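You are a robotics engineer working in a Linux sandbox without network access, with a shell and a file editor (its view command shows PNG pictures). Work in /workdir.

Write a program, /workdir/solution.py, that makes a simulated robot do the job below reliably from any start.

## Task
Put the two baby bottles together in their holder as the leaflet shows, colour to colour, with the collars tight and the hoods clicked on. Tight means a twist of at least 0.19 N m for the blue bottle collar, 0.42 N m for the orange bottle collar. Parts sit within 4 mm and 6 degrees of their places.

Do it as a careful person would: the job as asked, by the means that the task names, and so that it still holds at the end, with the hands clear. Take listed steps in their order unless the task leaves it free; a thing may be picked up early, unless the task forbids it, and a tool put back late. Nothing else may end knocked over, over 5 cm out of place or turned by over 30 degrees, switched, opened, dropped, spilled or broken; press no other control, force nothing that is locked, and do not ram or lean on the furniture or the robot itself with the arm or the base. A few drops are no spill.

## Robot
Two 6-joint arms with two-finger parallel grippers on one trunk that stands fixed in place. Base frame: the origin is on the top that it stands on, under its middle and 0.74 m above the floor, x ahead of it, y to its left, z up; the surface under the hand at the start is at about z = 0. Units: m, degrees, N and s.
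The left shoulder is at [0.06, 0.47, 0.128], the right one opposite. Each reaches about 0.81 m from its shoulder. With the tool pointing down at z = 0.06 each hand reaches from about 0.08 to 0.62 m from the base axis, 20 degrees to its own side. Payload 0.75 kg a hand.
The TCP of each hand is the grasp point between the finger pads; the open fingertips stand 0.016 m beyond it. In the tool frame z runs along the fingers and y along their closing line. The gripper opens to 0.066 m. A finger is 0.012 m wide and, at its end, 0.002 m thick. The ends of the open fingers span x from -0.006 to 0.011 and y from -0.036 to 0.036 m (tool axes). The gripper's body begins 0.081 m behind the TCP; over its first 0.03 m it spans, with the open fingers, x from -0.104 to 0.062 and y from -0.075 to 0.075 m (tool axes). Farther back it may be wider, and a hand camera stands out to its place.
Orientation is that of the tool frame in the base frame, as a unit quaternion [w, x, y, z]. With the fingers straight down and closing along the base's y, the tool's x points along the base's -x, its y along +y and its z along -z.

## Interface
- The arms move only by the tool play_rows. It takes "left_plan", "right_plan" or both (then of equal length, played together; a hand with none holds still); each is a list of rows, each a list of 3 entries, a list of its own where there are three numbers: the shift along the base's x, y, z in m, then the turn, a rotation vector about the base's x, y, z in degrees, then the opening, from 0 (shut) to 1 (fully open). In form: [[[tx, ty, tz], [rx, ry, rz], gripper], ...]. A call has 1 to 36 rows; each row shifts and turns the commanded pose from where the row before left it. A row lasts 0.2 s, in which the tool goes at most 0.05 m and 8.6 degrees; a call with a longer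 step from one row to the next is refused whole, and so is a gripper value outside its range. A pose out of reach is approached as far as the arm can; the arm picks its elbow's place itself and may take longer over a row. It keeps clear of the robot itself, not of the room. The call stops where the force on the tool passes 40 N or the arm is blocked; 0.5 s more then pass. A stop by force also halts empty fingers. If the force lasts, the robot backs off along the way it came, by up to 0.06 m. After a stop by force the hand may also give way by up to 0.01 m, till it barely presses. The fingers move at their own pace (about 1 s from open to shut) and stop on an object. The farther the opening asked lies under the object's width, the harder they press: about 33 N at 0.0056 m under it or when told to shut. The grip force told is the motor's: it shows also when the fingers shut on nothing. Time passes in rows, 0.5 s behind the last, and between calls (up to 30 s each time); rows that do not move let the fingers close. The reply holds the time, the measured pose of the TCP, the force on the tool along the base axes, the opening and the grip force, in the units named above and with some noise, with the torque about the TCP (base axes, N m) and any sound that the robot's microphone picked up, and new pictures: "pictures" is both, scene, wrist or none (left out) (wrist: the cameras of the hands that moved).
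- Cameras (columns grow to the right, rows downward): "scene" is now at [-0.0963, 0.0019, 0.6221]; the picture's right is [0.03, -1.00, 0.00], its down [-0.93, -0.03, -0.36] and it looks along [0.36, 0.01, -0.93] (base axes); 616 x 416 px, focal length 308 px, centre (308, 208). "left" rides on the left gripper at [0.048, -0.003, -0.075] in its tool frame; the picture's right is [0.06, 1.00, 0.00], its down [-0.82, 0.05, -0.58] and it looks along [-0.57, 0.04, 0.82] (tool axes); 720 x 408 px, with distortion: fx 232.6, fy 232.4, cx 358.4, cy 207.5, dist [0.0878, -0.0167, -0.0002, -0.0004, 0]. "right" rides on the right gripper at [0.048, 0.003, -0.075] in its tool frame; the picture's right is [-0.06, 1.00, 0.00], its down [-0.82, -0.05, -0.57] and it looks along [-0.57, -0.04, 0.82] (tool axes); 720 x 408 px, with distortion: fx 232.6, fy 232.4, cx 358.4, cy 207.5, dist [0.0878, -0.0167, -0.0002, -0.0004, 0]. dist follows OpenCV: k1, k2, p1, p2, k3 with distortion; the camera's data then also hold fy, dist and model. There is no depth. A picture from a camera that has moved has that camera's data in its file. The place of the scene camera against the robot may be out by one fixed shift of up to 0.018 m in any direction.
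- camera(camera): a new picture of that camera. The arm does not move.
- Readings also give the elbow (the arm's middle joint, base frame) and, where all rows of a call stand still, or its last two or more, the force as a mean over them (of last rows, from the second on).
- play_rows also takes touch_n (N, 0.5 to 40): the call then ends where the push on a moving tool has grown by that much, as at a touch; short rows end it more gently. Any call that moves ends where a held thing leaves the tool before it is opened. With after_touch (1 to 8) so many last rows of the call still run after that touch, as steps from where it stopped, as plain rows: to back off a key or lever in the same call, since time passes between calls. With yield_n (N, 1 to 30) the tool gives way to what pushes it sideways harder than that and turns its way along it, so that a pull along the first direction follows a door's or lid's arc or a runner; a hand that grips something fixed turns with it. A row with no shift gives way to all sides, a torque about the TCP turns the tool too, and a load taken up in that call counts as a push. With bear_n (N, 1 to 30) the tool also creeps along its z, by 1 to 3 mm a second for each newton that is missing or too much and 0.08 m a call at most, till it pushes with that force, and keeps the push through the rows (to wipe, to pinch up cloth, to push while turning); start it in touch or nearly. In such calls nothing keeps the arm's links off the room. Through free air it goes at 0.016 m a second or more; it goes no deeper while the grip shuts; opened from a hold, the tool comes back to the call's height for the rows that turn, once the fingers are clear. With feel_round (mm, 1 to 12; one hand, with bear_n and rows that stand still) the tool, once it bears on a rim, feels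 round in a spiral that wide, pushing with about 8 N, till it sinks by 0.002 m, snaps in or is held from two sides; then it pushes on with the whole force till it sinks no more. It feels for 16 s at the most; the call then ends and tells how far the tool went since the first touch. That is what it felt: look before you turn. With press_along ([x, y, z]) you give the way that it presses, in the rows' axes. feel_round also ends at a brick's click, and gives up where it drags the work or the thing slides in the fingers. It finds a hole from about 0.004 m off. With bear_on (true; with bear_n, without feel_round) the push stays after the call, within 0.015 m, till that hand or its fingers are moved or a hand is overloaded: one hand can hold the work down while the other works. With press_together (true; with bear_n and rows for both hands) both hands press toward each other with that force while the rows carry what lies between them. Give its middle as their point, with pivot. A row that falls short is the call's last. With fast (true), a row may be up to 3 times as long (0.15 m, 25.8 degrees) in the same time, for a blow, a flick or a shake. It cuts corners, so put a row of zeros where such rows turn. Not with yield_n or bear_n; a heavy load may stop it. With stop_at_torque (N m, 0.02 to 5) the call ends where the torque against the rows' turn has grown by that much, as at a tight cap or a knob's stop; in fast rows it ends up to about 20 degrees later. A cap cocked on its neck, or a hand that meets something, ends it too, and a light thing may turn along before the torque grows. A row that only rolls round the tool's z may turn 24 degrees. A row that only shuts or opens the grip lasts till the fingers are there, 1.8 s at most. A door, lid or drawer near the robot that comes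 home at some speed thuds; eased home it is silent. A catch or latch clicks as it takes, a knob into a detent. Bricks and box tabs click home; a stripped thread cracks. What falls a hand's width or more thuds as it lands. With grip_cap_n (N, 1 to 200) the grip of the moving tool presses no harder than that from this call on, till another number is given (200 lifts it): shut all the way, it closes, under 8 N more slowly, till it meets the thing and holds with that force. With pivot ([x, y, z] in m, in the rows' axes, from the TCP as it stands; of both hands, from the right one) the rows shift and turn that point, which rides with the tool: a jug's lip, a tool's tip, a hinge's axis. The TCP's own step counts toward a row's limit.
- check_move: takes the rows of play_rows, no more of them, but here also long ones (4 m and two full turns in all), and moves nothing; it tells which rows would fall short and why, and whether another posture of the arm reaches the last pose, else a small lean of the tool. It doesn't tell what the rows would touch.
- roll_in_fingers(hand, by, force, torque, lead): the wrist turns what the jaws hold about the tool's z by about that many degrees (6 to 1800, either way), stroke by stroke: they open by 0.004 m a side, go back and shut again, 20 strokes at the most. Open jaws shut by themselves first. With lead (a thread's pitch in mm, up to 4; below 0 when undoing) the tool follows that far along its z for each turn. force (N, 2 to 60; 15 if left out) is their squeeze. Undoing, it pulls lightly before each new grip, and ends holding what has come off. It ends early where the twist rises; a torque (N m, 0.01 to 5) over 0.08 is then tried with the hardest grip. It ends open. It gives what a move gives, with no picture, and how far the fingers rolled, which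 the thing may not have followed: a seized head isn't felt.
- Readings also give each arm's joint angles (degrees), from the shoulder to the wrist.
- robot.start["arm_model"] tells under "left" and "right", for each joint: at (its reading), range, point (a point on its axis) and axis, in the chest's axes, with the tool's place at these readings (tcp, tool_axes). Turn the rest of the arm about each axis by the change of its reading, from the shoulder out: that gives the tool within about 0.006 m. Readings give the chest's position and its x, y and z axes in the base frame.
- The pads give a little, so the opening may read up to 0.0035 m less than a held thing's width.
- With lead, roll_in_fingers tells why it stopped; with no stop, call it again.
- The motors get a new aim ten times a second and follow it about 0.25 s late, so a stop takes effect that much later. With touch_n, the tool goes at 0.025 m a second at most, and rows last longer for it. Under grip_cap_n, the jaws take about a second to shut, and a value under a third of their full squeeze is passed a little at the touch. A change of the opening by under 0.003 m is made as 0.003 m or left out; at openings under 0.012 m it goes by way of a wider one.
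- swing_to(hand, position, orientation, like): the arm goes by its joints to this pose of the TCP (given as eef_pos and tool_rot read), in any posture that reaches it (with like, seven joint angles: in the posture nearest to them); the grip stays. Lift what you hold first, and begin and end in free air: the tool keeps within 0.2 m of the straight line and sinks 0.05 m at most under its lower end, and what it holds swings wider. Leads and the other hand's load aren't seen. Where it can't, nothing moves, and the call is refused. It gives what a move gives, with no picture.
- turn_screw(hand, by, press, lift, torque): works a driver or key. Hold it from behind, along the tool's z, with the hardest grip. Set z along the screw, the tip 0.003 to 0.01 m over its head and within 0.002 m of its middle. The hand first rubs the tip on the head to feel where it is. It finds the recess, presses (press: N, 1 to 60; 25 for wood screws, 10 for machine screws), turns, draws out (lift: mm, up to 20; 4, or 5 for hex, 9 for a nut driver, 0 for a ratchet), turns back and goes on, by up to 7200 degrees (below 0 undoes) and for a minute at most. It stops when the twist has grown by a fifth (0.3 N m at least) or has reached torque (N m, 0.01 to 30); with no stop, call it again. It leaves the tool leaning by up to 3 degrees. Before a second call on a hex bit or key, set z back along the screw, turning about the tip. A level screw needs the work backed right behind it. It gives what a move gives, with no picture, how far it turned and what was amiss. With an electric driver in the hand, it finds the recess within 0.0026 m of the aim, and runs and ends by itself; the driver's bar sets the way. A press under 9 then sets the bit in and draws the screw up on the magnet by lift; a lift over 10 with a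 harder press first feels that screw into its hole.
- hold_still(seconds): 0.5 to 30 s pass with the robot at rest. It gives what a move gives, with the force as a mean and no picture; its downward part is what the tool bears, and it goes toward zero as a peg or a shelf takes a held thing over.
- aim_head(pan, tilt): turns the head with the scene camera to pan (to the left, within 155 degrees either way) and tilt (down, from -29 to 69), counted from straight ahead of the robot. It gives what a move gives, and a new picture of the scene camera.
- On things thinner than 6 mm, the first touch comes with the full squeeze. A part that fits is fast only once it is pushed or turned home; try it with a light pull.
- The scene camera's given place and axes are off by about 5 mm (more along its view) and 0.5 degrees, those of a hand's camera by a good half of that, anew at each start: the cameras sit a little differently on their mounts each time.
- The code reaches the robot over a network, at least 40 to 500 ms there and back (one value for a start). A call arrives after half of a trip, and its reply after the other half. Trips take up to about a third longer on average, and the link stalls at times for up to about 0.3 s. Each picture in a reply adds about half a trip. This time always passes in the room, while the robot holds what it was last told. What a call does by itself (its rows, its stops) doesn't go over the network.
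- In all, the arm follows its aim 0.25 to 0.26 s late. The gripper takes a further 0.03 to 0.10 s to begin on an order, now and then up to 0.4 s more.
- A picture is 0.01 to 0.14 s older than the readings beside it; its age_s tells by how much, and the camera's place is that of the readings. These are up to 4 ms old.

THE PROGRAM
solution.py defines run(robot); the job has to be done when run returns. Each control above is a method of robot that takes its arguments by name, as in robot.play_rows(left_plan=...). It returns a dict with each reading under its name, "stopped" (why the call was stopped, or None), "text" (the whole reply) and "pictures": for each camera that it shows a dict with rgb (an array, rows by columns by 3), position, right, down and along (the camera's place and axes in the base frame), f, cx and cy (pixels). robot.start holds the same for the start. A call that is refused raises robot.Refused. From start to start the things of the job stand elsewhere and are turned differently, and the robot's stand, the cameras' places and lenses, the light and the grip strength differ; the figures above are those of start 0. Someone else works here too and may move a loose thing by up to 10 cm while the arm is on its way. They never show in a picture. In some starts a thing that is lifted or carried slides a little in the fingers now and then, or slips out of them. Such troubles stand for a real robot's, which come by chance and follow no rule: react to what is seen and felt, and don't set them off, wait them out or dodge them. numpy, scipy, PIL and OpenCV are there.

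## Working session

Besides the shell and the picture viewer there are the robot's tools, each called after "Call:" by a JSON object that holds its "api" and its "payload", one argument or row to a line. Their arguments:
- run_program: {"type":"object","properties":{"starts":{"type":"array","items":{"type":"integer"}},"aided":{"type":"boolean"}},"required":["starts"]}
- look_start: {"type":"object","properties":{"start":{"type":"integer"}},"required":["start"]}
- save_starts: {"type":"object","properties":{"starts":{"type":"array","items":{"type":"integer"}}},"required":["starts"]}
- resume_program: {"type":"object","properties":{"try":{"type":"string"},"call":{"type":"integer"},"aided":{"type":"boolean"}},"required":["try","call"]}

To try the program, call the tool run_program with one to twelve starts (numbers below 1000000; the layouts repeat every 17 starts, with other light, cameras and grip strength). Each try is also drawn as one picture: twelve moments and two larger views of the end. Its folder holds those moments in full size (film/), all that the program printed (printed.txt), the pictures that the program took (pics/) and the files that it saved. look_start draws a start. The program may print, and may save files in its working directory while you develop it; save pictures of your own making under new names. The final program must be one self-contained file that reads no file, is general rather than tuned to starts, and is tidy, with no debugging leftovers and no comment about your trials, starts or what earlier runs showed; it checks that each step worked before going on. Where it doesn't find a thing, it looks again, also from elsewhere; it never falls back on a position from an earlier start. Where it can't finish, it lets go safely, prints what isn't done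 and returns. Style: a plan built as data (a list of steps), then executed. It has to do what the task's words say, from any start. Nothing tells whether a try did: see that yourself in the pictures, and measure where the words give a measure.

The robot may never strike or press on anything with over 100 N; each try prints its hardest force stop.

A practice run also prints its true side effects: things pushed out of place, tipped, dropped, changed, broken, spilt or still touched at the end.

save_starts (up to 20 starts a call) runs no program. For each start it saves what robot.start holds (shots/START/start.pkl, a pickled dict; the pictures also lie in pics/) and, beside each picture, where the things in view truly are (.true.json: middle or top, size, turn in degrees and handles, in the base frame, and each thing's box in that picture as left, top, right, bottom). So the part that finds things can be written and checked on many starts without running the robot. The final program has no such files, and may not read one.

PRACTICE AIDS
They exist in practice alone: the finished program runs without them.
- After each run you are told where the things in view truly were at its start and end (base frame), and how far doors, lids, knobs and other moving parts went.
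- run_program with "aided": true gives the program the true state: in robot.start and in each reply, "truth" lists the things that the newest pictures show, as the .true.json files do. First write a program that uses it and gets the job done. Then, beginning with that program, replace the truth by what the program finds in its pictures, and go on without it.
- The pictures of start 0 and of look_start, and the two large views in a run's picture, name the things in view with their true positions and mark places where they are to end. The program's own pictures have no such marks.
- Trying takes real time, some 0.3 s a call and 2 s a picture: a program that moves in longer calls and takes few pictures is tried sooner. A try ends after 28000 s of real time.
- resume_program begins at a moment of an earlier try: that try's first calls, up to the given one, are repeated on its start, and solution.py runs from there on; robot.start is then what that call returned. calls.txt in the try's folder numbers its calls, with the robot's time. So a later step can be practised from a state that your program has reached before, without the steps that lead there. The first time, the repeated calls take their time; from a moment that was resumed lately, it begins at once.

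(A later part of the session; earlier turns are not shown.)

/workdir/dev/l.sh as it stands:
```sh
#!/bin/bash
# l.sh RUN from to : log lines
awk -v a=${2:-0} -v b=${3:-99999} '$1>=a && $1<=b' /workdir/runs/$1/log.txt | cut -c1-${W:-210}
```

Call:
{"api": "run_program", "payload": {
  "starts": [1,2,3,4],
  "aided": true
}}

```text
start 1: the program ran to its end; ended at 1200 s after 664 calls; force stops 0; side effects: none; picture: runs/024_start1/film.png
truly, at the start (base frame, m): bottle holder middle [0.188, -0.098, 0.015], turned -89.0 degrees; blue baby bottle middle [0.07, 0.126, 0.058], turned 123.0 degrees; bottle teat middle [0.064, 0.237, 0.021], turned -154.0 degrees; orange baby bottle middle [0.309, -0.204, 0.058], turned -161.0 degrees; bottle teat middle [0.075, -0.242, 0.021], turned -31.0 degrees; orange handle ring middle [0.246, -0.494, 0.025], turned 132.0 degrees; blue bottle collar middle [0.119, -0.329, 0.009], turned -84.0 degrees; blue bottle hood middle [0.208, 0.282, 0.022], turned 79.0 degrees; orange bottle collar middle [0.296, 0.14, 0.009], turned -34.0 degrees; orange bottle hood middle [0.333, -0.29, 0.022], turned -177.0 degrees; mug middle [0.53, 0.42, 0.048], turned -50.0 degrees; leaflet middle [0.487, -0.166, 0.133], turned -92.0 degrees
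truly, at the end (base frame, m): bottle holder middle [0.184, -0.1, 0.015], turned -90.0 degrees; blue baby bottle middle [0.182, -0.041, 0.064], turned 118.0 degrees; bottle teat middle [0.182, -0.042, 0.137], turned -155.0 degrees; orange baby bottle middle [0.185, -0.161, 0.064], turned -146.0 degrees; bottle teat middle [0.186, -0.161, 0.137], turned -60.0 degrees; orange handle ring middle [0.185, -0.161, 0.085], turned -89.0 degrees; blue bottle collar middle [0.182, -0.041, 0.119], turned -104.0 degrees; blue bottle hood middle [0.208, 0.282, 0.022], turned 79.0 degrees; orange bottle collar middle [0.185, -0.161, 0.119], turned -14.0 degrees; orange bottle hood middle [0.333, -0.29, 0.022], turned -177.0 degrees; leaflet middle [0.487, -0.166, 0.133], turned -92.0 degrees
515 tighten orange collar: the orange collar does not come tight
659 tighten orange collar: the orange collar does not come tight
664 Not done: tighten the orange collar, fit the blue hood, click the blue hood, fit the orange hood, click the orange hood, review the work
664 pics 119 real 1945 cpu 49

start 2: the program ran to its end; ended at 1476 s after 773 calls; force stops 0; side effects: none; picture: runs/024_start2/film.png
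truly, at the start (base frame, m): bottle holder middle [0.158, 0.047, 0.015], turned 99.0 degrees; blue baby bottle middle [0.024, 0.12, 0.058], turned 76.0 degrees; bottle teat middle [0.276, 0.097, 0.021], turned -133.0 degrees; orange baby bottle middle [0.041, -0.168, 0.058], turned 0.0 degrees; bottle teat middle [0.238, -0.211, 0.021], turned -121.0 degrees; orange handle ring middle [0.43, -0.283, 0.025], turned 179.0 degrees; blue bottle collar middle [-0.007, -0.322, 0.009], turned -41.0 degrees; blue bottle hood middle [0.212, 0.222, 0.022], turned -106.0 degrees; orange bottle collar middle [0.272, 0.332, 0.009], turned 72.0 degrees; orange bottle hood middle [0.123, -0.337, 0.022], turned -132.0 degrees; leaflet middle [0.461, 0.058, 0.133], turned -93.0 degrees
truly, at the end (base frame, m): bottle holder middle [0.158, 0.046, 0.015], turned 98.0 degrees; blue baby bottle middle [0.151, 0.105, 0.064], turned 20.0 degrees; orange baby bottle middle [0.168, -0.015, 0.064], turned -69.0 degrees; bottle teat middle [0.168, -0.014, 0.137], turned -153.0 degrees; orange handle ring middle [0.168, -0.015, 0.085], turned -83.0 degrees; blue bottle collar middle [0.151, 0.105, 0.119], turned 86.0 degrees; blue bottle hood middle [0.151, 0.105, 0.143], turned -132.0 degrees; orange bottle collar middle [0.168, -0.015, 0.118], turned -31.0 degrees; orange bottle hood middle [0.168, -0.015, 0.143], turned -53.0 degrees; mug middle [0.53, 0.52, 0.048], turned -50.0 degrees; leaflet middle [0.461, 0.058, 0.133], turned -93.0 degrees
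84 fit handle ring: the handle ring has moved
681 fit blue hood: the blue hood is not where it was
773 Both bottles are put together.
773 pics 119 real 2183 cpu 55

start 3: the program ran to its end; ended at 1217 s after 678 calls; force stops 0; side effects: none; picture: runs/024_start3/film.png
truly, at the start (base frame, m): bottle holder middle [0.175, -0.029, 0.015], turned 102.0 degrees; blue baby bottle middle [0.077, 0.231, 0.058], turned -172.0 degrees; bottle teat middle [0.323, 0.273, 0.021], turned -180.0 degrees; orange baby bottle middle [0.315, -0.087, 0.058], turned 165.0 degrees; bottle teat middle [0.208, 0.135, 0.021], turned -7.0 degrees; orange handle ring middle [0.218, -0.243, 0.025], turned 173.0 degrees; blue bottle collar middle [0.22, -0.464, 0.009], turned -30.0 degrees; blue bottle hood middle [0.24, 0.274, 0.022], turned 40.0 degrees; orange bottle collar middle [0.311, 0.102, 0.009], turned 94.0 degrees; orange bottle hood middle [0.063, -0.21, 0.022], turned 36.0 degrees; leaflet middle [0.491, -0.05, 0.133], turned -97.0 degrees
truly, at the end (base frame, m): bottle holder middle [0.175, -0.028, 0.015], turned 101.0 degrees; blue baby bottle middle [0.162, 0.032, 0.064], turned 141.0 degrees; orange baby bottle middle [0.187, -0.086, 0.064], turned 174.0 degrees; bottle teat middle [0.187, -0.085, 0.137], turned -28.0 degrees; orange handle ring middle [0.187, -0.086, 0.085], turned -74.0 degrees; blue bottle collar middle [0.162, 0.032, 0.119], turned -137.0 degrees; blue bottle hood middle [0.162, 0.032, 0.143], turned 3.0 degrees; orange bottle collar middle [0.187, -0.086, 0.118], turned 77.0 degrees; orange bottle hood middle [0.302, 0.008, 0.022], turned 18.0 degrees; leaflet middle [0.491, -0.05, 0.133], turned -97.0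 degrees; mug middle [0.53, 0.52, 0.048], turned -50.0 degrees
474 fit blue hood: the blue hood is not where it was
586 fit orange hood: the orange hood does not go in
663 fit orange hood: the orange hood does not go in
678 Not done: fit the orange hood, click the orange hood, review the work
678 pics 133 real 1511 cpu 64

start 4: the program ran to its end; ended at 984 s after 546 calls; force stops 0; side effects: none; picture: runs/024_start4/film.png
truly, at the start (base frame, m): bottle holder middle [0.185, 0.138, 0.015], turned -86.0 degrees; blue baby bottle middle [0.292, -0.033, 0.058], turned 179.0 degrees; bottle teat middle [0.209, 0.512, 0.021], turned -112.0 degrees; orange baby bottle middle [0.15, -0.247, 0.058], turned -159.0 degrees; bottle teat middle [0.091, -0.006, 0.021], turned -169.0 degrees; orange handle ring middle [-0.011, -0.218, 0.025], turned -105.0 degrees; blue bottle collar middle [0.272, -0.197, 0.009], turned 49.0 degrees; blue bottle hood middle [0.295, 0.242, 0.022], turned 37.0 degrees; orange bottle collar middle [0.286, 0.354, 0.009], turned -19.0 degrees; orange bottle hood middle [0.085, -0.118, 0.022], turned -115.0 degrees; leaflet middle [0.491, 0.051, 0.133], turned -96.0 degrees; mug middle [0.53, 0.62, 0.048], turned -50.0 degrees
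truly, at the end (base frame, m): bottle holder middle [0.185, 0.138, 0.015], turned -87.0 degrees; blue baby bottle middle [0.181, 0.199, 0.064], turned 141.0 degrees; orange baby bottle middle [0.188, 0.078, 0.064], turned -157.0 degrees; orange handle ring middle [0.188, 0.079, 0.085], turned -87.0 degrees; blue bottle collar middle [0.181, 0.199, 0.119], turned 31.0 degrees; blue bottle hood middle [0.181, 0.199, 0.143], turned 7.0 degrees; orange bottle collar middle [0.188, 0.078, 0.118], turned -59.0 degrees; orange bottle hood middle [0.188, 0.078, 0.143], turned -98.0 degrees; mug middle [0.53, 0.62, 0.048], turned -50.0 degrees
546 Both bottles are put together.
546 pics 108 real 1199 cpu 47
```

```bash
cd /workdir; W=230 dev/l.sh 024_start4 150 420 | grep -v settle
```

```text
154 lower -2 left -0.6928 off [0.7, -1.6]
157 look left n=4 oteat 0.90 [-3.2, 0.5, -0.3] t0.5/0; hring 1.00 [-3.3, 0.8, -0.4] t0.2/0 yaw-0.3; hold 0.79 [-3.0, 1.2, 0.1] t0.1/0 
158 confirm orange teat [-0.272, -0.192, 0.302] 0.5917
158 STEP fit blue collar pics 41 t 312 cpu 15.37
158 go left [0.3, 0.43, 0.268] ways [0.0] ends 0.03215 0.1672
160 look scene n=10 oteat 0.55; mug 0.63 
160 offer blue collar 2.09 right pitch 0 spot [0.3, 0.0]
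161 go right [0.271, -0.194, 0.079] ways [0.0] ends 0.1676 0.04812
163 look right n=1 bcoll 0.89 [-3.2, 1.3, -0.6] t0.1/0 
166 look right n=1 bcoll 0.99 [-3.4, 1.2, -0.6] t0.1/0 
169 closed blue collar 0.0492
171 go right [0.302, 0.003, 0.051] ways [0.0] ends 0.05738 0.03335
173 look right n=2 bcoll 0.96 [-3.1, 1.2, 0.7] t0.3/0 
176 look right n=2 bcoll 0.95 [-3.6, 0.9, 0.1] t0.3/0; hold 1.00 [-3.2, 1.3, 0.1] t0.1/0 
178 lower -2 left -0.4092 off [0.7, 0.6]
181 look right n=2 bcoll 0.99 [-2.9, 1.1, -0.5] t0.0/0 
182 go right [0.3, -0.43, 0.268] ways [0.0] ends 0.03467 0.1672
184 look scene n=10 oteat 0.55; mug 0.63 
184 offer blue collar 0.04197 left pitch 0 spot None
185 go left [0.303, -0.001, 0.08] ways [0.0] ends 0.1668 0.0426
187 look left n=1 bcoll 0.91 [-3.0, 1.1, -0.5] t0.0/0 
191 look left n=1 bcoll 0.96 [-3.0, 1.1, -0.5] t0.0/0 
193 closed blue collar 0.0485
195 go left [0.18, 0.196, 0.189] ways [23.7, 9.9, 4.1, 0.0] ends 0.04227 0.01818
197 look left n=8 bcoll 0.15 [-3.1, 1.4, 9.9] t0.3/2; bteat 0.81 [-3.3, 0.5, -0.3] t0.3/0; oteat 0.92 [-3.4, 0.8, -0.3] t0.2/0 
197 look left n=8 bcoll 0.70 [-3.0, 1.0, 2.3] t1.0/2; bteat 0.87 [-3.2, 0.5, -0.4] t0.3/0; oteat 0.92 [-3.4, 0.8, -0.3] t0.2/0 
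197 look left n=8 bcoll 0.99 [-3.0, 0.6, 0.6] t1.8/2; bteat 0.87 [-3.2, 0.5, -0.4] t0.4/0; oteat 0.94 [-3.4, 0.7, -0.3] t0.2/0 
201 look left n=8 bcoll 0.98 [-3.6, 0.7, -0.2] t0.4/0; bteat 0.46 [-3.3, 0.5, -0.4] t0.2/0; oteat 0.97 [-3.4, 0.7, -0.3] t0.2/0; hring 1.00 [-3.5, 1.0, -0.4] t0.2/0 yaw-0.4 
204 lower 2.75 left 3.376 off [0.3, -1.4]
205 lower -2 left 0.2874 off [0.5, -2.4]
208 look left n=8 bcoll 0.95 [-3.4, 1.4, 0.3] t0.1/0; bteat 0.46 [-2.4, 2.2, -0.5] t0.2/0; oteat 0.94 [-3.5, 1.5, -0.3] t0.2/0; hring 1.00 [-3.5, 0.7, -0.4] t0.1/0 yaw-0.4; bbott 0.61 [-2.8, 2.3, -0.5] t0.2/0 
209 confirm blue collar [-0.6, 0.7, 0.7] 0.225
209 STEP screw blue collar pics 53 t 410.8 cpu 20.93
209 go left [0.3, 0.43, 0.268] ways [0.0] ends 0.03451 0.1672
211 look scene n=10 oteat 0.55; mug 0.63 
211 turner left 0 88.72 310
211 go left [0.179, 0.2, 0.178] ways [5.5, 5.5, 5.5, 0.0] ends 0.1687 0.02523
213 look left n=6 bcoll 0.94 [-3.0, 0.7, -0.4] t0.4/0; bteat 1.00 [-2.7, 0.9, -0.5] t0.2/0; hold 0.66 
215 look left n=6 bcoll 0.98 [-3.1, 0.6, -0.1] t0.3/0; bteat 1.00 [-3.1, 0.8, -0.3] t0.6/0; bbott 1.00 [-3.0, 1.2, -0.4] t0.6/0; hold 0.76 [-4.1, 1.0, 0.1] t0.1/0 
217 closed blue collar 0.0488
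220   twist 80 0.05 j6 -0.01603 other -0.02 F [-0.12, -0.68, 15.73] [179.5, 199.8, 137.1] ('bbbott', 0.063, 167.0, 0) ('bbcoll', 0.126, -29.0, 0)
222   twist 160 0.11 j6 -0.1208 other -0.01 F [1.21, -1.24, 20.0] [178.6, 197.2, 136.3] ('bbbott', 0.063, 166.0, 0) ('bbcoll', 0.125, -108.0, 0)
224   twist 240 0.06 j6 -0.02377 other 0.04 F [0.62, 0.1, 16.79] [176.6, 197.2, 135.7] ('bbbott', 0.063, 164.0, 0) ('bbcoll', 0.124, 172.0, 0)
226   twist 310 0.08 j6 -0.1602 other 0 F [2.67, -5.31, 21.07] [176.5, 198.5, 134.8] ('bbbott', 0.063, 163.0, 0) ('bbcoll', 0.123, 102.0, 0)
232 look left n=6 bteat 1.00 [-3.6, 0.7, -0.3] t0.6/0; bcoll 0.98 [-2.7, 0.6, 0.5] t0.3/0; bbott 0.97 [-2.5, 1.2, -0.4] t0.7/0; hold 0.76 [-4.1, 1.7, 0.1] t0.1/0 
234 closed blue collar 0.0485
237   twist 27 0.04 j6 -0.08113 other -0.01 F [-1.45, 2.74, 16.72] [177.6, 198.6, 135.3] ('bbbott', 0.063, 162.0, 0) ('bbcoll', 0.123, 75.0, 0)
239   twist 54 0.04 j6 -0.04698 other 0.01 F [-0.1, -0.16, 16.4] [177.7, 198.5, 135.1] ('bbbott', 0.063, 161.0, 0) ('bbcoll', 0.123, 48.0, 0)
241   twist 81 0 j6 -0.06973 other -0.02 F [-1.34, 3.05, 15.72] [177.7, 198.6, 134.8] ('bbbott', 0.063, 161.0, 0) ('bbcoll', 0.122, 21.0, 0)
243   twist 108 0.03 j6 -0.08833 other 0.01 F [-2.95, 6.72, 15.85] [177.8, 198.4, 134.5] ('bbbott', 0.063, 160.0, 0) ('bbcoll', 0.122, -6.0, 0)
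245   twist 135 0.07 j6 -0.003131 other 0.01 F [-0.87, 0.64, 15.14] [177.8, 198.3, 134.2] ('bbbott', 0.063, 159.0, 0) ('bbcoll', 0.122, -33.0, 0)
247   twist 162 0.05 j6 -0.03327 other 0.05 F [0.36, 0.99, 16.16] [177.5, 198.1, 133.7] ('bbbott', 0.063, 158.0, 0) ('bbcoll', 0.121, -60.0, 0)
249   twist 189 0.02 j6 0.02199 other 0 F [0.02, -0.34, 16.29] [177.3, 198.0, 133.4] ('bbbott', 0.063, 158.0, 0) ('bbcoll', 0.121, -87.0, 0)
251   twist 216 0 j6 -0.103 other 0.02 F [-0.46, 2.3, 15.68] [177.1, 197.9, 133.1] ('bbbott', 0.063, 157.0, 0) ('bbcoll', 0.121, -114.0, 0)
253   twist 243 0.03 j6 -0.1042 other 0.01 F [1.27, -2.12, 16.53] [176.9, 197.8, 132.9] ('bbbott', 0.063, 156.0, 0) ('bbcoll', 0.12, -141.0, 0)
255   twist 270 0.04 j6 -0.0715 other 0.02 F [0.92, -1.5, 19.13] [176.7, 198.2, 132.6] ('bbbott', 0.063, 156.0, 0) ('bbcoll', 0.12, -168.0, 0)
257   twist 297 0.07 j6 -0.1671 other 0.01 F [-0.15, 1.42, 17.06] [176.5, 198.2, 132.4] ('bbbott', 0.063, 155.0, 0) ('bbcoll', 0.12, 166.0, 0)
259   twist 310 0.06 j6 -0.04924 other -0.01 F [-0.59, 0.27, 16.86] [176.6, 198.5, 132.1] ('bbbott', 0.063, 154.0, 0) ('bbcoll', 0.12, 152.0, 0)
264 look left n=6 bteat 0.88 [-3.5, 0.2, -0.3] t0.5/0; bcoll 0.96 [-3.6, 0.1, 0.3] t0.2/0; bbott 1.00 [-3.5, 0.6, -0.4] t0.6/0; hold 0.82 [-4.3, 2.3, 0.1] t0.1/0 
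266 closed blue collar 0.0488
269   twist 27 0.03 j6 -0.07099 other -0.03 F [0.36, -0.15, 18.91] [177.3, 199.5, 131.8] ('bbbott', 0.063, 154.0, 0) ('bbcoll', 0.119, 125.0, 0)
271   twist 54 0.03 j6 -0.07077 other 0 F [-0.16, 0.43, 15.85] [177.6, 199.6, 131.6] ('bbbott', 0.063, 153.0, 0) ('bbcoll', 0.119, 98.0, 0)
273   twist 81 0.04 j6 -0.06213 other 0.01 F [-1.21, 2.21, 16.17] [178.1, 199.1, 131.2] ('bbbott', 0.063, 152.0, 0) ('bbcoll', 0.119, 71.0, 0)
275   twist 108 0.14 j6 -0.1788 other -0.02 F [-0.86, 1.44, 16.13] [178.2, 198.8, 130.9] ('bbbott', 0.063, 150.0, 0) ('bbcoll', 0.119, 45.0, 0)
279 look left n=8 bteat 0.94 [-3.7, 1.4, -0.3] t0.2/0; bcoll 0.91 [-3.9, 1.4, 0.5] t0.1/0; hring 0.91 [-3.8, 0.9, -0.4] t0.2/0 yaw0.5 
279 confirm blue collar [0.091, 0.038, 0.381] 0.4122
279 STEP tighten blue collar pics 59 t 522 cpu 23.63
279 go left [0.178, 0.197, 0.171] ways [0.0] ends 0.01711 0.02298
281 look left n=8 bteat 0.90 [-3.9, 1.3, -0.2] t0.3/0; bcoll 0.93 [-3.9, 1.3, 0.3] t0.4/0; hring 0.98 [-4.2, 0.8, -0.3] t0.2/0 yaw0.4 
284 look left n=8 bteat 0.95 [-4.1, 1.2, -0.2] t0.3/0; bcoll 0.91 [-4.3, 1.3, 0.2] t0.3/0; hring 0.82 [-4.3, 0.6, -0.3] t0.1/0 yaw0.4; bbott 0.97 [-4.0, 1.4, -0.3] t0.4/0 
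286 closed blue collar 0.0488
289   twist 5 0.18 j6 -0.2511 other 0.01 F [3.66, -9.36, 30.31] [177.8, 197.9, 130.7] ('bbbott', 0.063, 148.0, 0) ('bbcoll', 0.118, 41.0, 0)
291   twist 10 0.25 j6 -0.3406 other 0.02 F [0.88, -3.33, 26.51] [177.7, 198.0, 130.7] ('bbbott', 0.063, 145.0, 0) ('bbcoll', 0.118, 37.0, 0)
293   twist 15 0.27 j6 -0.3546 other -0.01 F [-0.13, 0.38, 25.14] [177.5, 198.1, 130.7] ('bbbott', 0.063, 142.0, 0) ('bbcoll', 0.118, 32.0, 0)
297 look left n=9 bteat 0.92 [-3.2, 0.6, -0.3] t0.4/0; bcoll 0.94 [-3.3, 0.7, 0.2] t0.7/0; oteat 0.97 [-4.1, 0.9, -0.2] t0.1/0; hring 1.00 [-4.2, 1.1, -0.3] t0.1/0 yaw0.3 
297 confirm blue collar [0.128, -0.08, 0.057] 0.4726
297 STEP fit orange collar pics 62 t 545.2 cpu 24.95
297 go left [0.3, 0.43, 0.268] ways [0.0] ends 0.02887 0.1672
299 look scene n=10 oteat 0.57 
299 offer orange collar 0.001638 left pitch 0 spot None
300 go left [0.285, 0.353, 0.08] ways [0.0] ends 0.17 0.04814
302 look left n=3 ocoll 0.94 [-3.9, 0.9, -0.4] t0.1/0; bhood 0.88 [-4.1, 1.1, -0.1] t0.1/0 
306 look left n=1 ocoll 0.90 [-4.1, 0.9, -0.4] t0.1/0 
308 closed orange collar 0.0488
310 go left [0.187, 0.076, 0.19] ways [19.4, 14.1, 9.9, 0.0] ends 0.05802 0.0183
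312 look left n=4 ocoll 0.96 [-3.7, 1.0, 0.5] t0.2/0; oteat 0.83 [-3.7, 0.6, -0.3] t0.2/0; hring 0.97 [-3.9, 0.9, -0.4] t0.3/0 yaw0.4 
316 look left n=3 ocoll 0.73 [-3.3, 1.7, 0.0] t0.9/0; oteat 0.36 [-3.7, 0.5, -0.3] t0.2/0; hring 0.99 [-3.9, 0.9, -0.4] t0.3/0 yaw0.4 
316 look left n=3 ocoll 0.73 [-3.3, 1.7, 0.1] t1.2/0; oteat 0.36 [-3.7, 0.5, -0.3] t0.2/0; hring 0.99 [-3.9, 0.8, -0.4] t0.3/0 yaw0.4 
316 look left n=3 ocoll 0.73 [-3.3, 1.7, 0.1] t1.2/0; oteat 0.36 [-3.7, 0.5, -0.2] t0.2/0; hring 0.99 [-3.9, 0.8, -0.4] t0.3/0 yaw0.4 
319 lower 2.75 left 2.213 off [-0.067, -0.283]
320 lower -2 left 0.1467 off [0.523, 0.184]
323 look left n=4 ocoll 0.77 [-4.2, 1.9, 0.8] t3.1/0; oteat 1.00 [-4.2, 1.6, -0.4] t0.2/0; hring 0.97 [-4.4, 1.9, -0.5] t0.3/0 yaw0.1; hold 0.73 [-5.5, 3.2, 0.1] t0.2/0 
324 confirm orange collar [0.48, 0.145, 0.384] 2.847
324 STEP screw orange collar pics 68 t 594.8 cpu 27.53
324 go left [0.3, 0.43, 0.268] ways [4.5, 4.5, 4.5, 0.0] ends 0.02899 0.1672
326 look scene n=9  
326 turner left 0 82.96 310
326 go left [0.187, 0.082, 0.179] ways [4.3, 4.3, 4.3, 0.0] ends 0.1685 0.02538
328 look left n=9 ocoll 0.85 [-3.7, 0.6, 1.0] t0.1/0; oteat 0.97 [-3.7, 0.7, 0.2] t0.1/0; hring 0.95 [-3.8, 0.7, 0.0] t0.1/0 yaw-0.1; bteat 1.00 [-3.5, 1.1, -0.8] t0.2/0; bcoll 0.98 [-3.4, 1.0, -0.5] t0.2/0; hold 0.67 
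330 look left n=9 ocoll 0.71 [-3.5, 0.6, 0.4] t0.7/0; oteat 0.98 [-3.6, 0.6, -0.2] t0.5/0; hring 1.00 [-3.9, 0.9, -0.3] t0.7/0 yaw0.1; bteat 0.95 [-3.2, 0.6, -0.6] t0.1/0; bcoll 0.98 [-3.2, 0.4, -0.4] t0.1/0 
331 look left n=9 ocoll 0.70 [-3.5, 0.6, 0.4] t0.7/0; oteat 0.98 [-3.5, 0.6, -0.2] t0.6/0; hring 1.00 [-3.9, 0.9, -0.3] t0.8/0 yaw0.1; bteat 0.97 [-3.2, 0.5, -0.6] t0.1/0; bcoll 0.97 [-3.2, 0.3, -0.4] t0.1/0 
335 closed orange collar 0.0488
338   twist 80 0.11 j6 -0.1181 other 0.02 F [2.71, -6.81, 19.09] [186.2, 80.0, 137.8] ('obbott', 0.063, -156.0, 0) ('ohring', 0.084, -87.0, 0) ('obcoll', 0.125, -138.0, 0)
340   twist 160 0.08 j6 -0.09306 other -0.01 F [-1.63, 6.09, 14.79] [185.5, 79.3, 137.0] ('obbott', 0.063, -158.0, 0) ('ohring', 0.084, -89.0, 0) ('obcoll', 0.124, 142.0, 0)
342   twist 240 0.06 j6 -0.09985 other -0.01 F [0.11, 0.47, 16.27] [184.9, 80.0, 136.1] ('obbott', 0.063, -160.0, 0) ('ohring', 0.084, -90.0, 0) ('obcoll', 0.123, 62.0, 0)
344   twist 310 0.08 j6 -0.1092 other -0.01 F [2.03, -4.12, 17.97] [184.7, 80.8, 135.5] ('obbott', 0.063, -161.0, 0) ('ohring', 0.084, -92.0, 0) ('obcoll', 0.123, -8.0, 0)
350 look left n=9 oteat 0.96 [-3.5, -0.5, -0.1] t0.3/0; ocoll 1.00 [-3.5, -0.3, 0.4] t0.6/0; hring 0.98 [-3.8, 0.4, -0.2] t0.7/0 yaw0.1; bteat 0.92 [-3.2, 0.4, -0.5] t0.1/0; bcoll 1.00 [-4.2, 0.2, -0.3] t0.2/0 
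351 look left n=9 oteat 0.96 [-3.4, -0.5, -0.1] t0.3/0; ocoll 1.00 [-3.5, -0.2, 0.3] t0.7/0; hring 0.98 [-3.8, 0.4, -0.1] t0.8/0 yaw0.1; bteat 0.90 [-3.2, 0.4, -0.5] t0.0/0; bcoll 0.98 [-4.2, 0.2, -0.3] t0.2/0 
355 closed orange collar 0.0492
358   twist 27 0.07 j6 -0.1205 other -0.01 F [2.37, -6.73, 19.69] [184.5, 80.1, 135.9] ('obbott', 0.063, -162.0, 0) ('ohring', 0.084, -93.0, 0) ('obcoll', 0.122, -34.0, 0)
360   twist 54 0.03 j6 -0.09258 other -0.01 F [0.77, -0.13, 16.35] [185.0, 80.0, 135.6] ('obbott', 0.063, -163.0, 0) ('ohring', 0.084, -93.0, 0) ('obcoll', 0.122, -61.0, 0)
362   twist 81 0.06 j6 -0.08078 other 0.01 F [1.33, -3.8, 17.66] [185.0, 79.9, 135.3] ('obbott', 0.063, -163.0, 0) ('ohring', 0.084, -94.0, 0) ('obcoll', 0.122, -88.0, 0)
364   twist 108 0.01 j6 -0.07463 other 0.03 F [0.02, 0.34, 17.97] [185.0, 79.8, 135.0] ('obbott', 0.063, -164.0, 0) ('ohring', 0.084, -95.0, 0) ('obcoll', 0.122, -115.0, 0)
366   twist 135 0.04 j6 -0.03288 other 0.01 F [-0.66, 2.0, 15.67] [185.1, 79.6, 134.7] ('obbott', 0.063, -165.0, 0) ('ohring', 0.084, -95.0, 0) ('obcoll', 0.121, -143.0, 0)
368   twist 162 0.07 j6 -0.1142 other 0.02 F [-1.89, 6.77, 15.37] [184.9, 79.2, 134.3] ('obbott', 0.063, -165.0, 0) ('ohring', 0.084, -96.0, 0) ('obcoll', 0.121, -169.0, 0)
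370   twist 189 0.09 j6 -0.08279 other 0 F [-0.44, 1.59, 17.61] [184.7, 79.4, 134.2] ('obbott', 0.063, -166.0, 0) ('ohring', 0.084, -97.0, 0) ('obcoll', 0.121, 164.0, 0)
372   twist 216 0.07 j6 -0.1434 other 0.01 F [1.86, -4.41, 17.98] [184.4, 79.7, 133.9] ('obbott', 0.063, -167.0, 0) ('ohring', 0.084, -98.0, 0) ('obcoll', 0.12, 137.0, 0)
374   twist 243 0.04 j6 -0.06139 other -0.02 F [0.6, -1.46, 16.53] [184.0, 79.7, 133.8] ('obbott', 0.063, -168.0, 0) ('ohring', 0.084, -98.0, 0) ('obcoll', 0.12, 110.0, 0)
376   twist 270 0.09 j6 -0.1416 other 0.01 F [2.17, -6.76, 20.99] [184.0, 79.5, 133.5] ('obbott', 0.063, -169.0, 0) ('ohring', 0.084, -99.0, 0) ('obcoll', 0.12, 83.0, 0)
378   twist 297 0.11 j6 -0.1705 other 0 F [0.94, -0.79, 16.98] [183.9, 79.5, 133.2] ('obbott', 0.063, -169.0, 0) ('ohring', 0.084, -100.0, 0) ('obcoll', 0.12, 56.0, 0)
380   twist 310 0.08 j6 -0.1806 other 0.02 F [2.38, -6.05, 20.68] [183.9, 79.5, 133.1] ('obbott', 0.063, -170.0, 0) ('ohring', 0.084, -101.0, 0) ('obcoll', 0.119, 43.0, 0)
385 look left n=8 oteat 0.78 [-3.5, -0.1, 0.0] t0.3/0; ocoll 1.00 [-3.6, 0.1, -0.2] t0.6/0; bteat 0.93 [-3.2, 0.2, -0.4] t0.0/0; bcoll 0.98 [-4.2, -0.0, -0.2] t0.3/0 
386 look left n=9 oteat 0.77 [-3.5, -0.0, 0.1] t0.4/0; ocoll 0.99 [-3.7, 0.1, -0.2] t0.6/0; hring 0.98 [-3.9, 0.4, 0.0] t1.0/0 yaw0.1; bteat 0.93 [-3.3, 0.3, -0.4] t0.0/0; bcoll 0.98 [-4.3, 0.0, -0.2] t0.3/0 
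388 closed orange collar 0.0492
391   twist 27 0.1 j6 -0.1252 other 0.02 F [2.44, -6.52, 18.73] [184.3, 79.5, 130.5] ('obbott', 0.063, -171.0, 0) ('ohring', 0.084, -102.0, 0) ('obcoll', 0.119, 16.0, 0)
393   twist 54 0.05 j6 -0.05549 other -0.02 F [-0.1, 0.93, 15.92] [184.6, 79.3, 130.0] ('obbott', 0.063, -172.0, 0) ('ohring', 0.084, -103.0, 0) ('obcoll', 0.119, -11.0, 0)
395   twist 81 0.07 j6 -0.08605 other -0.04 F [-0.42, 0.2, 16.43] [184.5, 79.0, 129.8] ('obbott', 0.063, -173.0, 0) ('ohring', 0.084, -103.0, 0) ('obcoll', 0.119, -38.0, 0)
397   twist 108 0.06 j6 -0.1323 other 0.01 F [-0.88, 2.2, 14.93] [184.5, 78.9, 129.5] ('obbott', 0.063, -174.0, 0) ('ohring', 0.084, -105.0, 0) ('obcoll', 0.118, -64.0, 0)
399   twist 135 0.21 j6 -0.2034 other -0.01 F [-1.03, 1.8, 15.35] [184.3, 78.6, 129.6] ('obbott', 0.063, 167.0, 0) ('ohring', 0.084, -123.0, 0) ('obcoll', 0.118, -91.0, 0)
403 look left n=6 oteat 0.78 [-4.1, 1.1, -0.0] t0.3/0; ocoll 0.77 [-4.3, 1.2, 0.8] t0.4/0; hring 0.16 [-3.4, 1.5, -0.1] t0.9/0 yaw22.0 
404 look left n=6 oteat 0.78 [-4.1, 1.0, -0.3] t0.2/0; ocoll 1.00 [-4.3, 1.1, 0.8] t0.2/0; hring 0.97 [-3.4, 1.0, -0.5] t0.5/0 yaw-0.3 
404 confirm orange collar [-0.089, 0.123, -0.254] 0.08507
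404 STEP align handle ring pics 78 t 720.6 cpu 33.45
404 handles -36.63
404 go left [0.184, 0.078, 0.171] ways [0.0] ends 0.01467 0.02262
406 look left n=5 oteat 0.86 [-4.0, 0.9, -0.3] t0.2/0; ocoll 1.00 [-4.2, 1.1, 1.0] t0.3/0; hring 0.99 [-3.4, 1.0, -0.3] t0.5/0 yaw-0.3 
408 look left n=5 oteat 0.76 [-4.0, 1.2, -0.3] t0.2/0; ocoll 1.00 [-4.1, 1.3, 1.0] t0.1/0; hring 0.87 [-3.3, 1.1, -0.3] t0.2/0 yaw-0.2; hold 0.78 [-3.7, -0.7, 0.1] t0.3/0 
409 look left n=5 oteat 0.79 [-4.0, 1.1, -0.3] t0.2/0; ocoll 1.00 [-4.1, 1.3, 1.0] t0.2/0; hring 0.88 [-3.3, 1.1, -0.3] t0.3/0 yaw-0.3; hold 0.82 [-3.7, -0.7, 0.1] t0.3/0 
416 closed orange collar 0.0492
420 look left n=5 oteat 0.83 [-3.2, 0.5, -0.4] t0.1/0; ocoll 0.65 [-3.5, 0.7, 0.8] t0.2/0; hring 0.21 [-3.7, 0.6, -0.3] t0.5/0 yaw-37.3; hold 0.70 [-3.6, -0.3, 0.1] t0.3/0 
```

View /workdir/runs/024_start4/film.png

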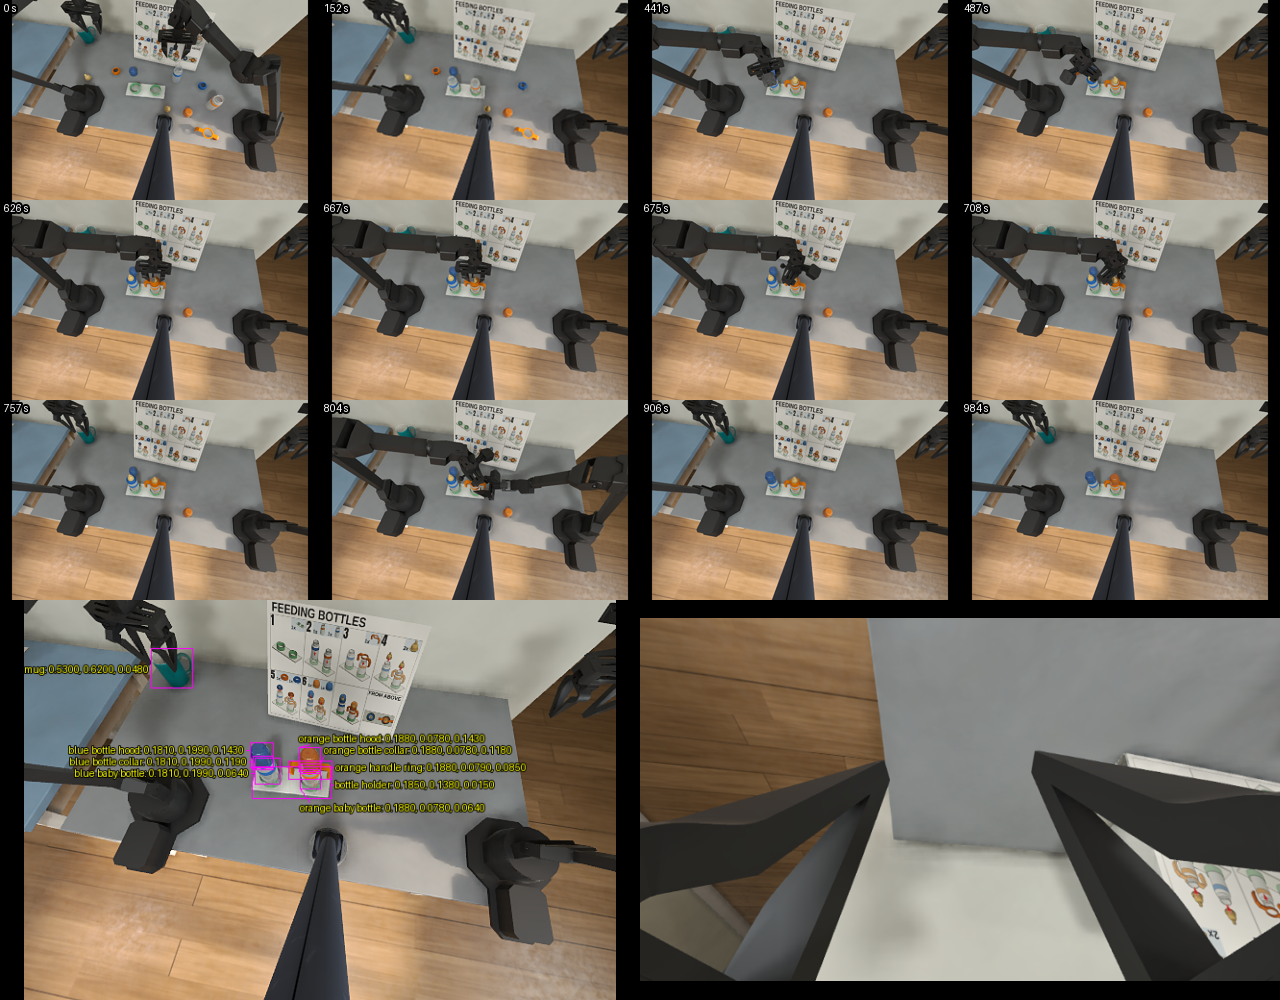

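```bash
cd /workdir && W=230 dev/l.sh 024_start4 420 560 | grep -v settle
```

```text
420 look left n=5 oteat 0.83 [-3.2, 0.5, -0.4] t0.1/0; ocoll 0.65 [-3.5, 0.7, 0.8] t0.2/0; hring 0.21 [-3.7, 0.6, -0.3] t0.5/0 yaw-37.3; hold 0.70 [-3.6, -0.3, 0.1] t0.3/0 
421 look left n=5 oteat 0.81 [-3.3, 0.5, -0.5] t0.1/0; ocoll 1.00 [-3.6, 0.7, 0.8] t0.1/0; hring 0.98 [-3.6, 0.5, -0.5] t0.4/0 yaw-0.0; hold 0.76 [-3.8, -0.3, 0.1] t0.3/0 
421 handles -0.5395
421 STEP tighten orange collar pics 83 t 747.6 cpu 35.37
421 go left [0.3, 0.43, 0.268] ways [17.5, 17.5, 13.9, 0.0] ends 0.006724 0.1672
423 look scene n=10  
423 steadier 2.517 right 0 75 [10.0, -22.5, 100.0]
424 go right [0.187, 0.028, 0.085] ways [26.4, 21.9, 2.6, 4.5, 8.7, 13.4, 6.6, 6.6, 31.9, 31.9] ends 0.1681 0.01768
428 look right n=7 hring 0.99 [-3.5, 1.0, -0.7] t0.3/0 yaw-0.1; obott 0.87 [-3.5, 1.2, -0.5] t0.1/0; ocoll 0.91 [-3.5, 1.1, 0.3] t0.8/0; oteat 0.97 [-3.3, 1.1, -0.4] t0.1/0; hold 0.87 [-3.7, 0.6, 0.2] t0.4/0 
431 look right n=5 obott 0.78 [-3.5, 1.2, -0.5] t0.2/0; hring 0.70 [-3.5, 1.0, -0.6] t0.3/0 yaw-0.1; hold 0.83 [-3.7, 0.6, 0.3] t0.4/0 
435 closed orange bottle 0.0529
435 go left [0.184, 0.079, 0.171] ways [19.8, 19.8, 19.8, 0.0] ends 0.169 0.02254
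437 look left n=7 oteat 0.87 [-3.2, 0.0, -0.2] t0.1/0; ocoll 0.92 [-3.3, 1.1, -0.5] t0.8/0; hring 0.99 [-3.4, 1.0, -0.5] t0.3/0 yaw-0.1 
439 look left n=7 oteat 0.80 [-3.5, 0.2, 0.2] t0.1/0; ocoll 1.00 [-3.8, 1.3, 0.0] t1.0/0; hring 0.99 [-3.6, 1.1, 0.1] t0.1/0 yaw-0.0; obott 1.00 [-3.6, 0.2, 0.0] t0.1/0; hold 0.95 [-3.8, 1.4, 0.3] t0.4/0 
440 look left n=7 oteat 0.85 [-3.4, 0.2, 0.3] t0.1/0; ocoll 1.00 [-3.7, 1.3, 0.1] t1.0/0; hring 0.99 [-3.5, 1.1, 0.2] t0.0/0 yaw-0.0; obott 1.00 [-3.5, 0.2, 0.1] t0.1/0; hold 0.97 [-3.7, 1.4, 0.3] t0.4/0 
443 closed orange collar 0.0485
446   twist 3 0.35 j6 -0.3758 other -0.24 F [1.34, -5.57, 7.51] [183.8, 79.3, 131.7] ('obbott', 0.064, -157.0, 1) ('ohring', 0.085, -87.0, 1) ('obcoll', 0.119, -55.0, 1)
448   twist 6 0.56 j6 -0.5039 other -0.39 F [1.21, -7.28, 9.1] [184.1, 79.6, 131.7] ('obbott', 0.064, -157.0, 1) ('ohring', 0.085, -88.0, 1) ('obcoll', 0.119, -57.0, 1)
450   twist 9 0.64 j6 -0.5864 other -0.71 F [1.47, -7.53, 10.41] [184.7, 79.6, 131.7] ('obbott', 0.064, -157.0, 1) ('ohring', 0.085, -88.0, 1) ('obcoll', 0.119, -60.0, 1)
457 look left n=7 oteat 0.78 [-3.7, 0.3, 0.1] t0.2/0; ocoll 1.00 [-4.0, 0.5, 1.2] t0.2/0; hring 1.00 [-3.9, 0.2, -0.1] t0.1/0 yaw-0.3 
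458 look left n=7 oteat 0.78 [-3.7, 0.4, 0.1] t0.2/0; ocoll 1.00 [-4.0, 0.6, 1.3] t0.4/0; hring 0.99 [-3.9, 0.2, -0.1] t0.1/0 yaw-0.3 
458 confirm orange collar [0.165, 0.283, -0.1] 0.202
458 STEP fit blue hood pics 91 t 811 cpu 39.49
458 go left [0.3, 0.43, 0.268] ways [4.7, 4.7, 4.7, 0.0] ends 0.02906 0.1672
459 go right [0.3, -0.43, 0.268] ways [26.6, 19.1, 4.3, 6.2, 8.5, 11.5, 7.3, 7.3, 32.4, 32.4] ends 0.0174 0.1672
463 look scene n=10  
463 offer blue hood 0.0008245 left pitch 0 spot None
464 go left [0.293, 0.24, 0.082] ways [0.0] ends 0.1678 0.02764
466 look left n=2 bhood 0.74 [-4.4, 0.5, -0.2] t0.1/0; hold 0.78 [-3.9, 1.3, 0.3] t0.4/0 
469 look left n=1 bhood 0.69 [-5.0, 0.7, -0.2] t0.1/0 
471 closed blue hood 0.0466
473 go left [0.178, 0.198, 0.191] ways [25.3, 16.1, 6.7, 0.0] ends 0.02826 0.01143
475 look left n=6 bhood 0.86 [-3.5, 1.2, 0.4] t0.2/0; bcoll 0.80 [-3.3, -0.7, -0.0] t0.8/0; oteat 0.91 [-3.7, 0.2, 0.0] t0.2/0 
478 look left n=8 bhood 0.48 [-4.4, 1.1, 0.3] t0.6/1; bcoll 0.79 [-3.4, -0.7, 0.1] t0.9/0; oteat 0.95 [-3.7, 0.2, -0.0] t0.2/0; ocoll 0.81 [-3.8, 0.5, 1.1] t0.2/0; hring 0.95 [-3.9, 0.0, -0.2] t0.2/0 yaw-0.3 
478 look left n=8 bhood 0.68 [-5.0, 2.3, 1.5] t1.2/1; bcoll 0.74 [-3.4, -0.7, 0.2] t1.0/0; oteat 0.92 [-3.8, 0.2, -0.0] t0.2/0; ocoll 0.81 [-3.8, 0.5, 1.1] t0.2/0; hring 1.00 [-3.9, 0.0, -0.2] t0.2/0 yaw-0.3 
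478 look left n=7 bhood 0.72 [-5.1, 2.5, 1.7] t0.8/1; oteat 0.95 [-3.8, 0.2, -0.0] t0.2/0; ocoll 0.79 [-3.9, 0.6, 1.0] t0.2/0; hring 1.00 [-3.9, 0.0, -0.2] t0.2/0 yaw-0.3 
482 lower -2 left 0.4412 off [-0.1, -1.4]
485 look left n=7 bhood 0.81 [-4.5, 1.3, -0.3] t0.6/0; oteat 0.90 [-3.8, 0.1, 0.0] t0.2/0; ocoll 0.74 [-3.9, 0.5, 1.0] t0.2/0; hring 1.00 [-3.9, -0.0, -0.3] t0.2/0 yaw-0.3; bbott 0.88 [-4.2, 0.7, -0.2] t0.9/0 
486 confirm blue hood [0.508, 0.242, 0.409] 1.238
486 STEP click blue hood pics 97 t 878.5 cpu 42.9
486 go left [0.177, 0.195, 0.197] ways [0.0] ends 0.01482 0.02158
488 look left n=8 bhood 0.85 [-4.4, 1.2, -0.7] t0.5/0; oteat 0.85 [-3.6, 0.3, -0.1] t0.3/0 
492 press 4 [0.6, -0.7, 4.6] [1.0, -0.5, 1.4] []
493 press 7 [1.2, -3.4, 9.3] [1.0, -0.3, -0.3] []
494 press 10 [0.2, -0.4, 9.3] [1.1, -0.6, -0.5] []
495 press 13 [1.6, -4.0, 15.8] [1.0, -0.4, -0.5] []
496 press 16 [2.4, -5.8, 20.1] [1.1, -0.5, -0.6] []
497 press 19 [1.3, -1.4, 21.3] [1.1, -0.4, -0.7] []
498    !! ['heard: snap']
498 press 22 [1.2, -3.3, 20.8] [0.5, 0.2, -1.6] ['heard: snap']
502 look left n=8 bhood 0.88 [-4.3, 0.8, 1.3] t0.8/0; oteat 0.89 [-3.6, 0.3, -0.1] t0.3/0 
502 confirm blue hood [0.5, 0.1, 0.9] 1.071
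502 STEP fit orange hood pics 99 t 899.7 cpu 43.73
502 go left [0.3, 0.43, 0.268] ways [2.3, 2.3, 2.3, 0.0] ends 0.02214 0.1672
504 look scene n=9  
504 offer orange hood 0.3657 left pitch 20 spot None
505 go left [0.081, -0.118, 0.083] ways [0.0] ends 0.17 0.02858
508 look left n=1 ohood 0.78 [-4.1, 0.4, -0.1] t0.0/0 
511 look left n=1 ohood 0.88 [-4.1, 0.5, -0.1] t0.0/0 
514 closed orange hood 0.047
516 go left [0.185, 0.079, 0.195] ways [5.7, 2.2, 0.0] ends 0.04304 0.01139
518 look left n=4 ohood 0.94 [-3.4, 0.8, -0.1] t0.6/0; oteat 0.67 [-3.6, 0.1, -0.2] t0.2/0; ocoll 1.00 [-3.7, 0.6, 0.9] t0.2/0; hring 1.00 [-3.7, -0.0, -0.4] t0.1/0 yaw-0.3 
522 look left n=4 ohood 0.55 [-4.3, 1.2, 0.6] t0.2/0; ocoll 1.00 [-4.0, 0.7, 0.9] t0.2/0; hring 1.00 [-3.9, 0.1, -0.4] t0.2/0 yaw-0.3; obott 0.96 [-3.9, 0.1, -0.4] t0.2/0 
522 look left n=4 ohood 0.82 [-5.3, 3.3, 1.4] t1.0/0; ocoll 1.00 [-4.0, 0.7, 0.8] t0.2/0; hring 1.00 [-3.9, 0.1, -0.4] t0.2/0 yaw-0.3; obott 0.96 [-3.9, 0.1, -0.4] t0.2/0 
525 lower -2 left 1.527 off [1.0, -1.0]
528 look left n=3 ohood 0.97 [-4.1, 1.9, 0.3] t0.7/0; hring 1.00 [-3.9, 1.1, -0.4] t0.3/0 yaw-0.3; obott 0.93 [-3.9, 1.1, -0.4] t0.3/0 
529 confirm orange hood [0.311, -0.03, 0.23] 0.5635
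529 STEP click orange hood pics 105 t 955 cpu 45.65
529 go left [0.185, 0.076, 0.197] ways [0.0] ends 0.018 0.02165
531 look left n=3 ohood 1.00 [-3.8, 1.2, 0.2] t0.2/0; hring 0.95 [-3.6, 1.0, -0.4] t0.1/0 yaw-0.2 
534 press 4 [2.1, -6.4, 4.4] [-0.278, -0.446, -0.365] []
535 press 7 [1.3, -3.3, 7.9] [-0.284, -0.325, -0.651] []
536 press 10 [0.8, -3.0, 8.8] [-0.3, -0.2, -0.7] []
537 press 13 [2.2, -6.9, 16.7] [-0.3, -0.2, -0.8] []
538 press 16 [2.7, -9.4, 19.8] [-0.3, 0.2, -1.2] []
539 press 19 [0.7, -3.8, 19.0] [-0.2, 0.5, -1.3] []
540    !! ['heard: snap']
540 press 22 [1.4, -4.8, 22.3] [-0.5, 0.3, -2.0] ['heard: snap']
544 look left n=3 ohood 1.00 [-3.4, 1.7, 1.2] t1.0/0; hring 0.92 [-3.1, 0.2, -0.3] t0.1/0 yaw-0.2; hold 0.69 
544 confirm orange hood [0.1, 0.3, 0.9] 0.8881
544 STEP review work pics 107 t 975.1 cpu 46.45
544 go left [0.3, 0.43, 0.268] ways [2.6, 2.6, 2.6, 1.1, 0.0] ends 0.02337 0.1672
546 look scene n=7  
546 PRINT Both bottles are put together.
546 PRINT pics 108 real 1199 cpu 47
```

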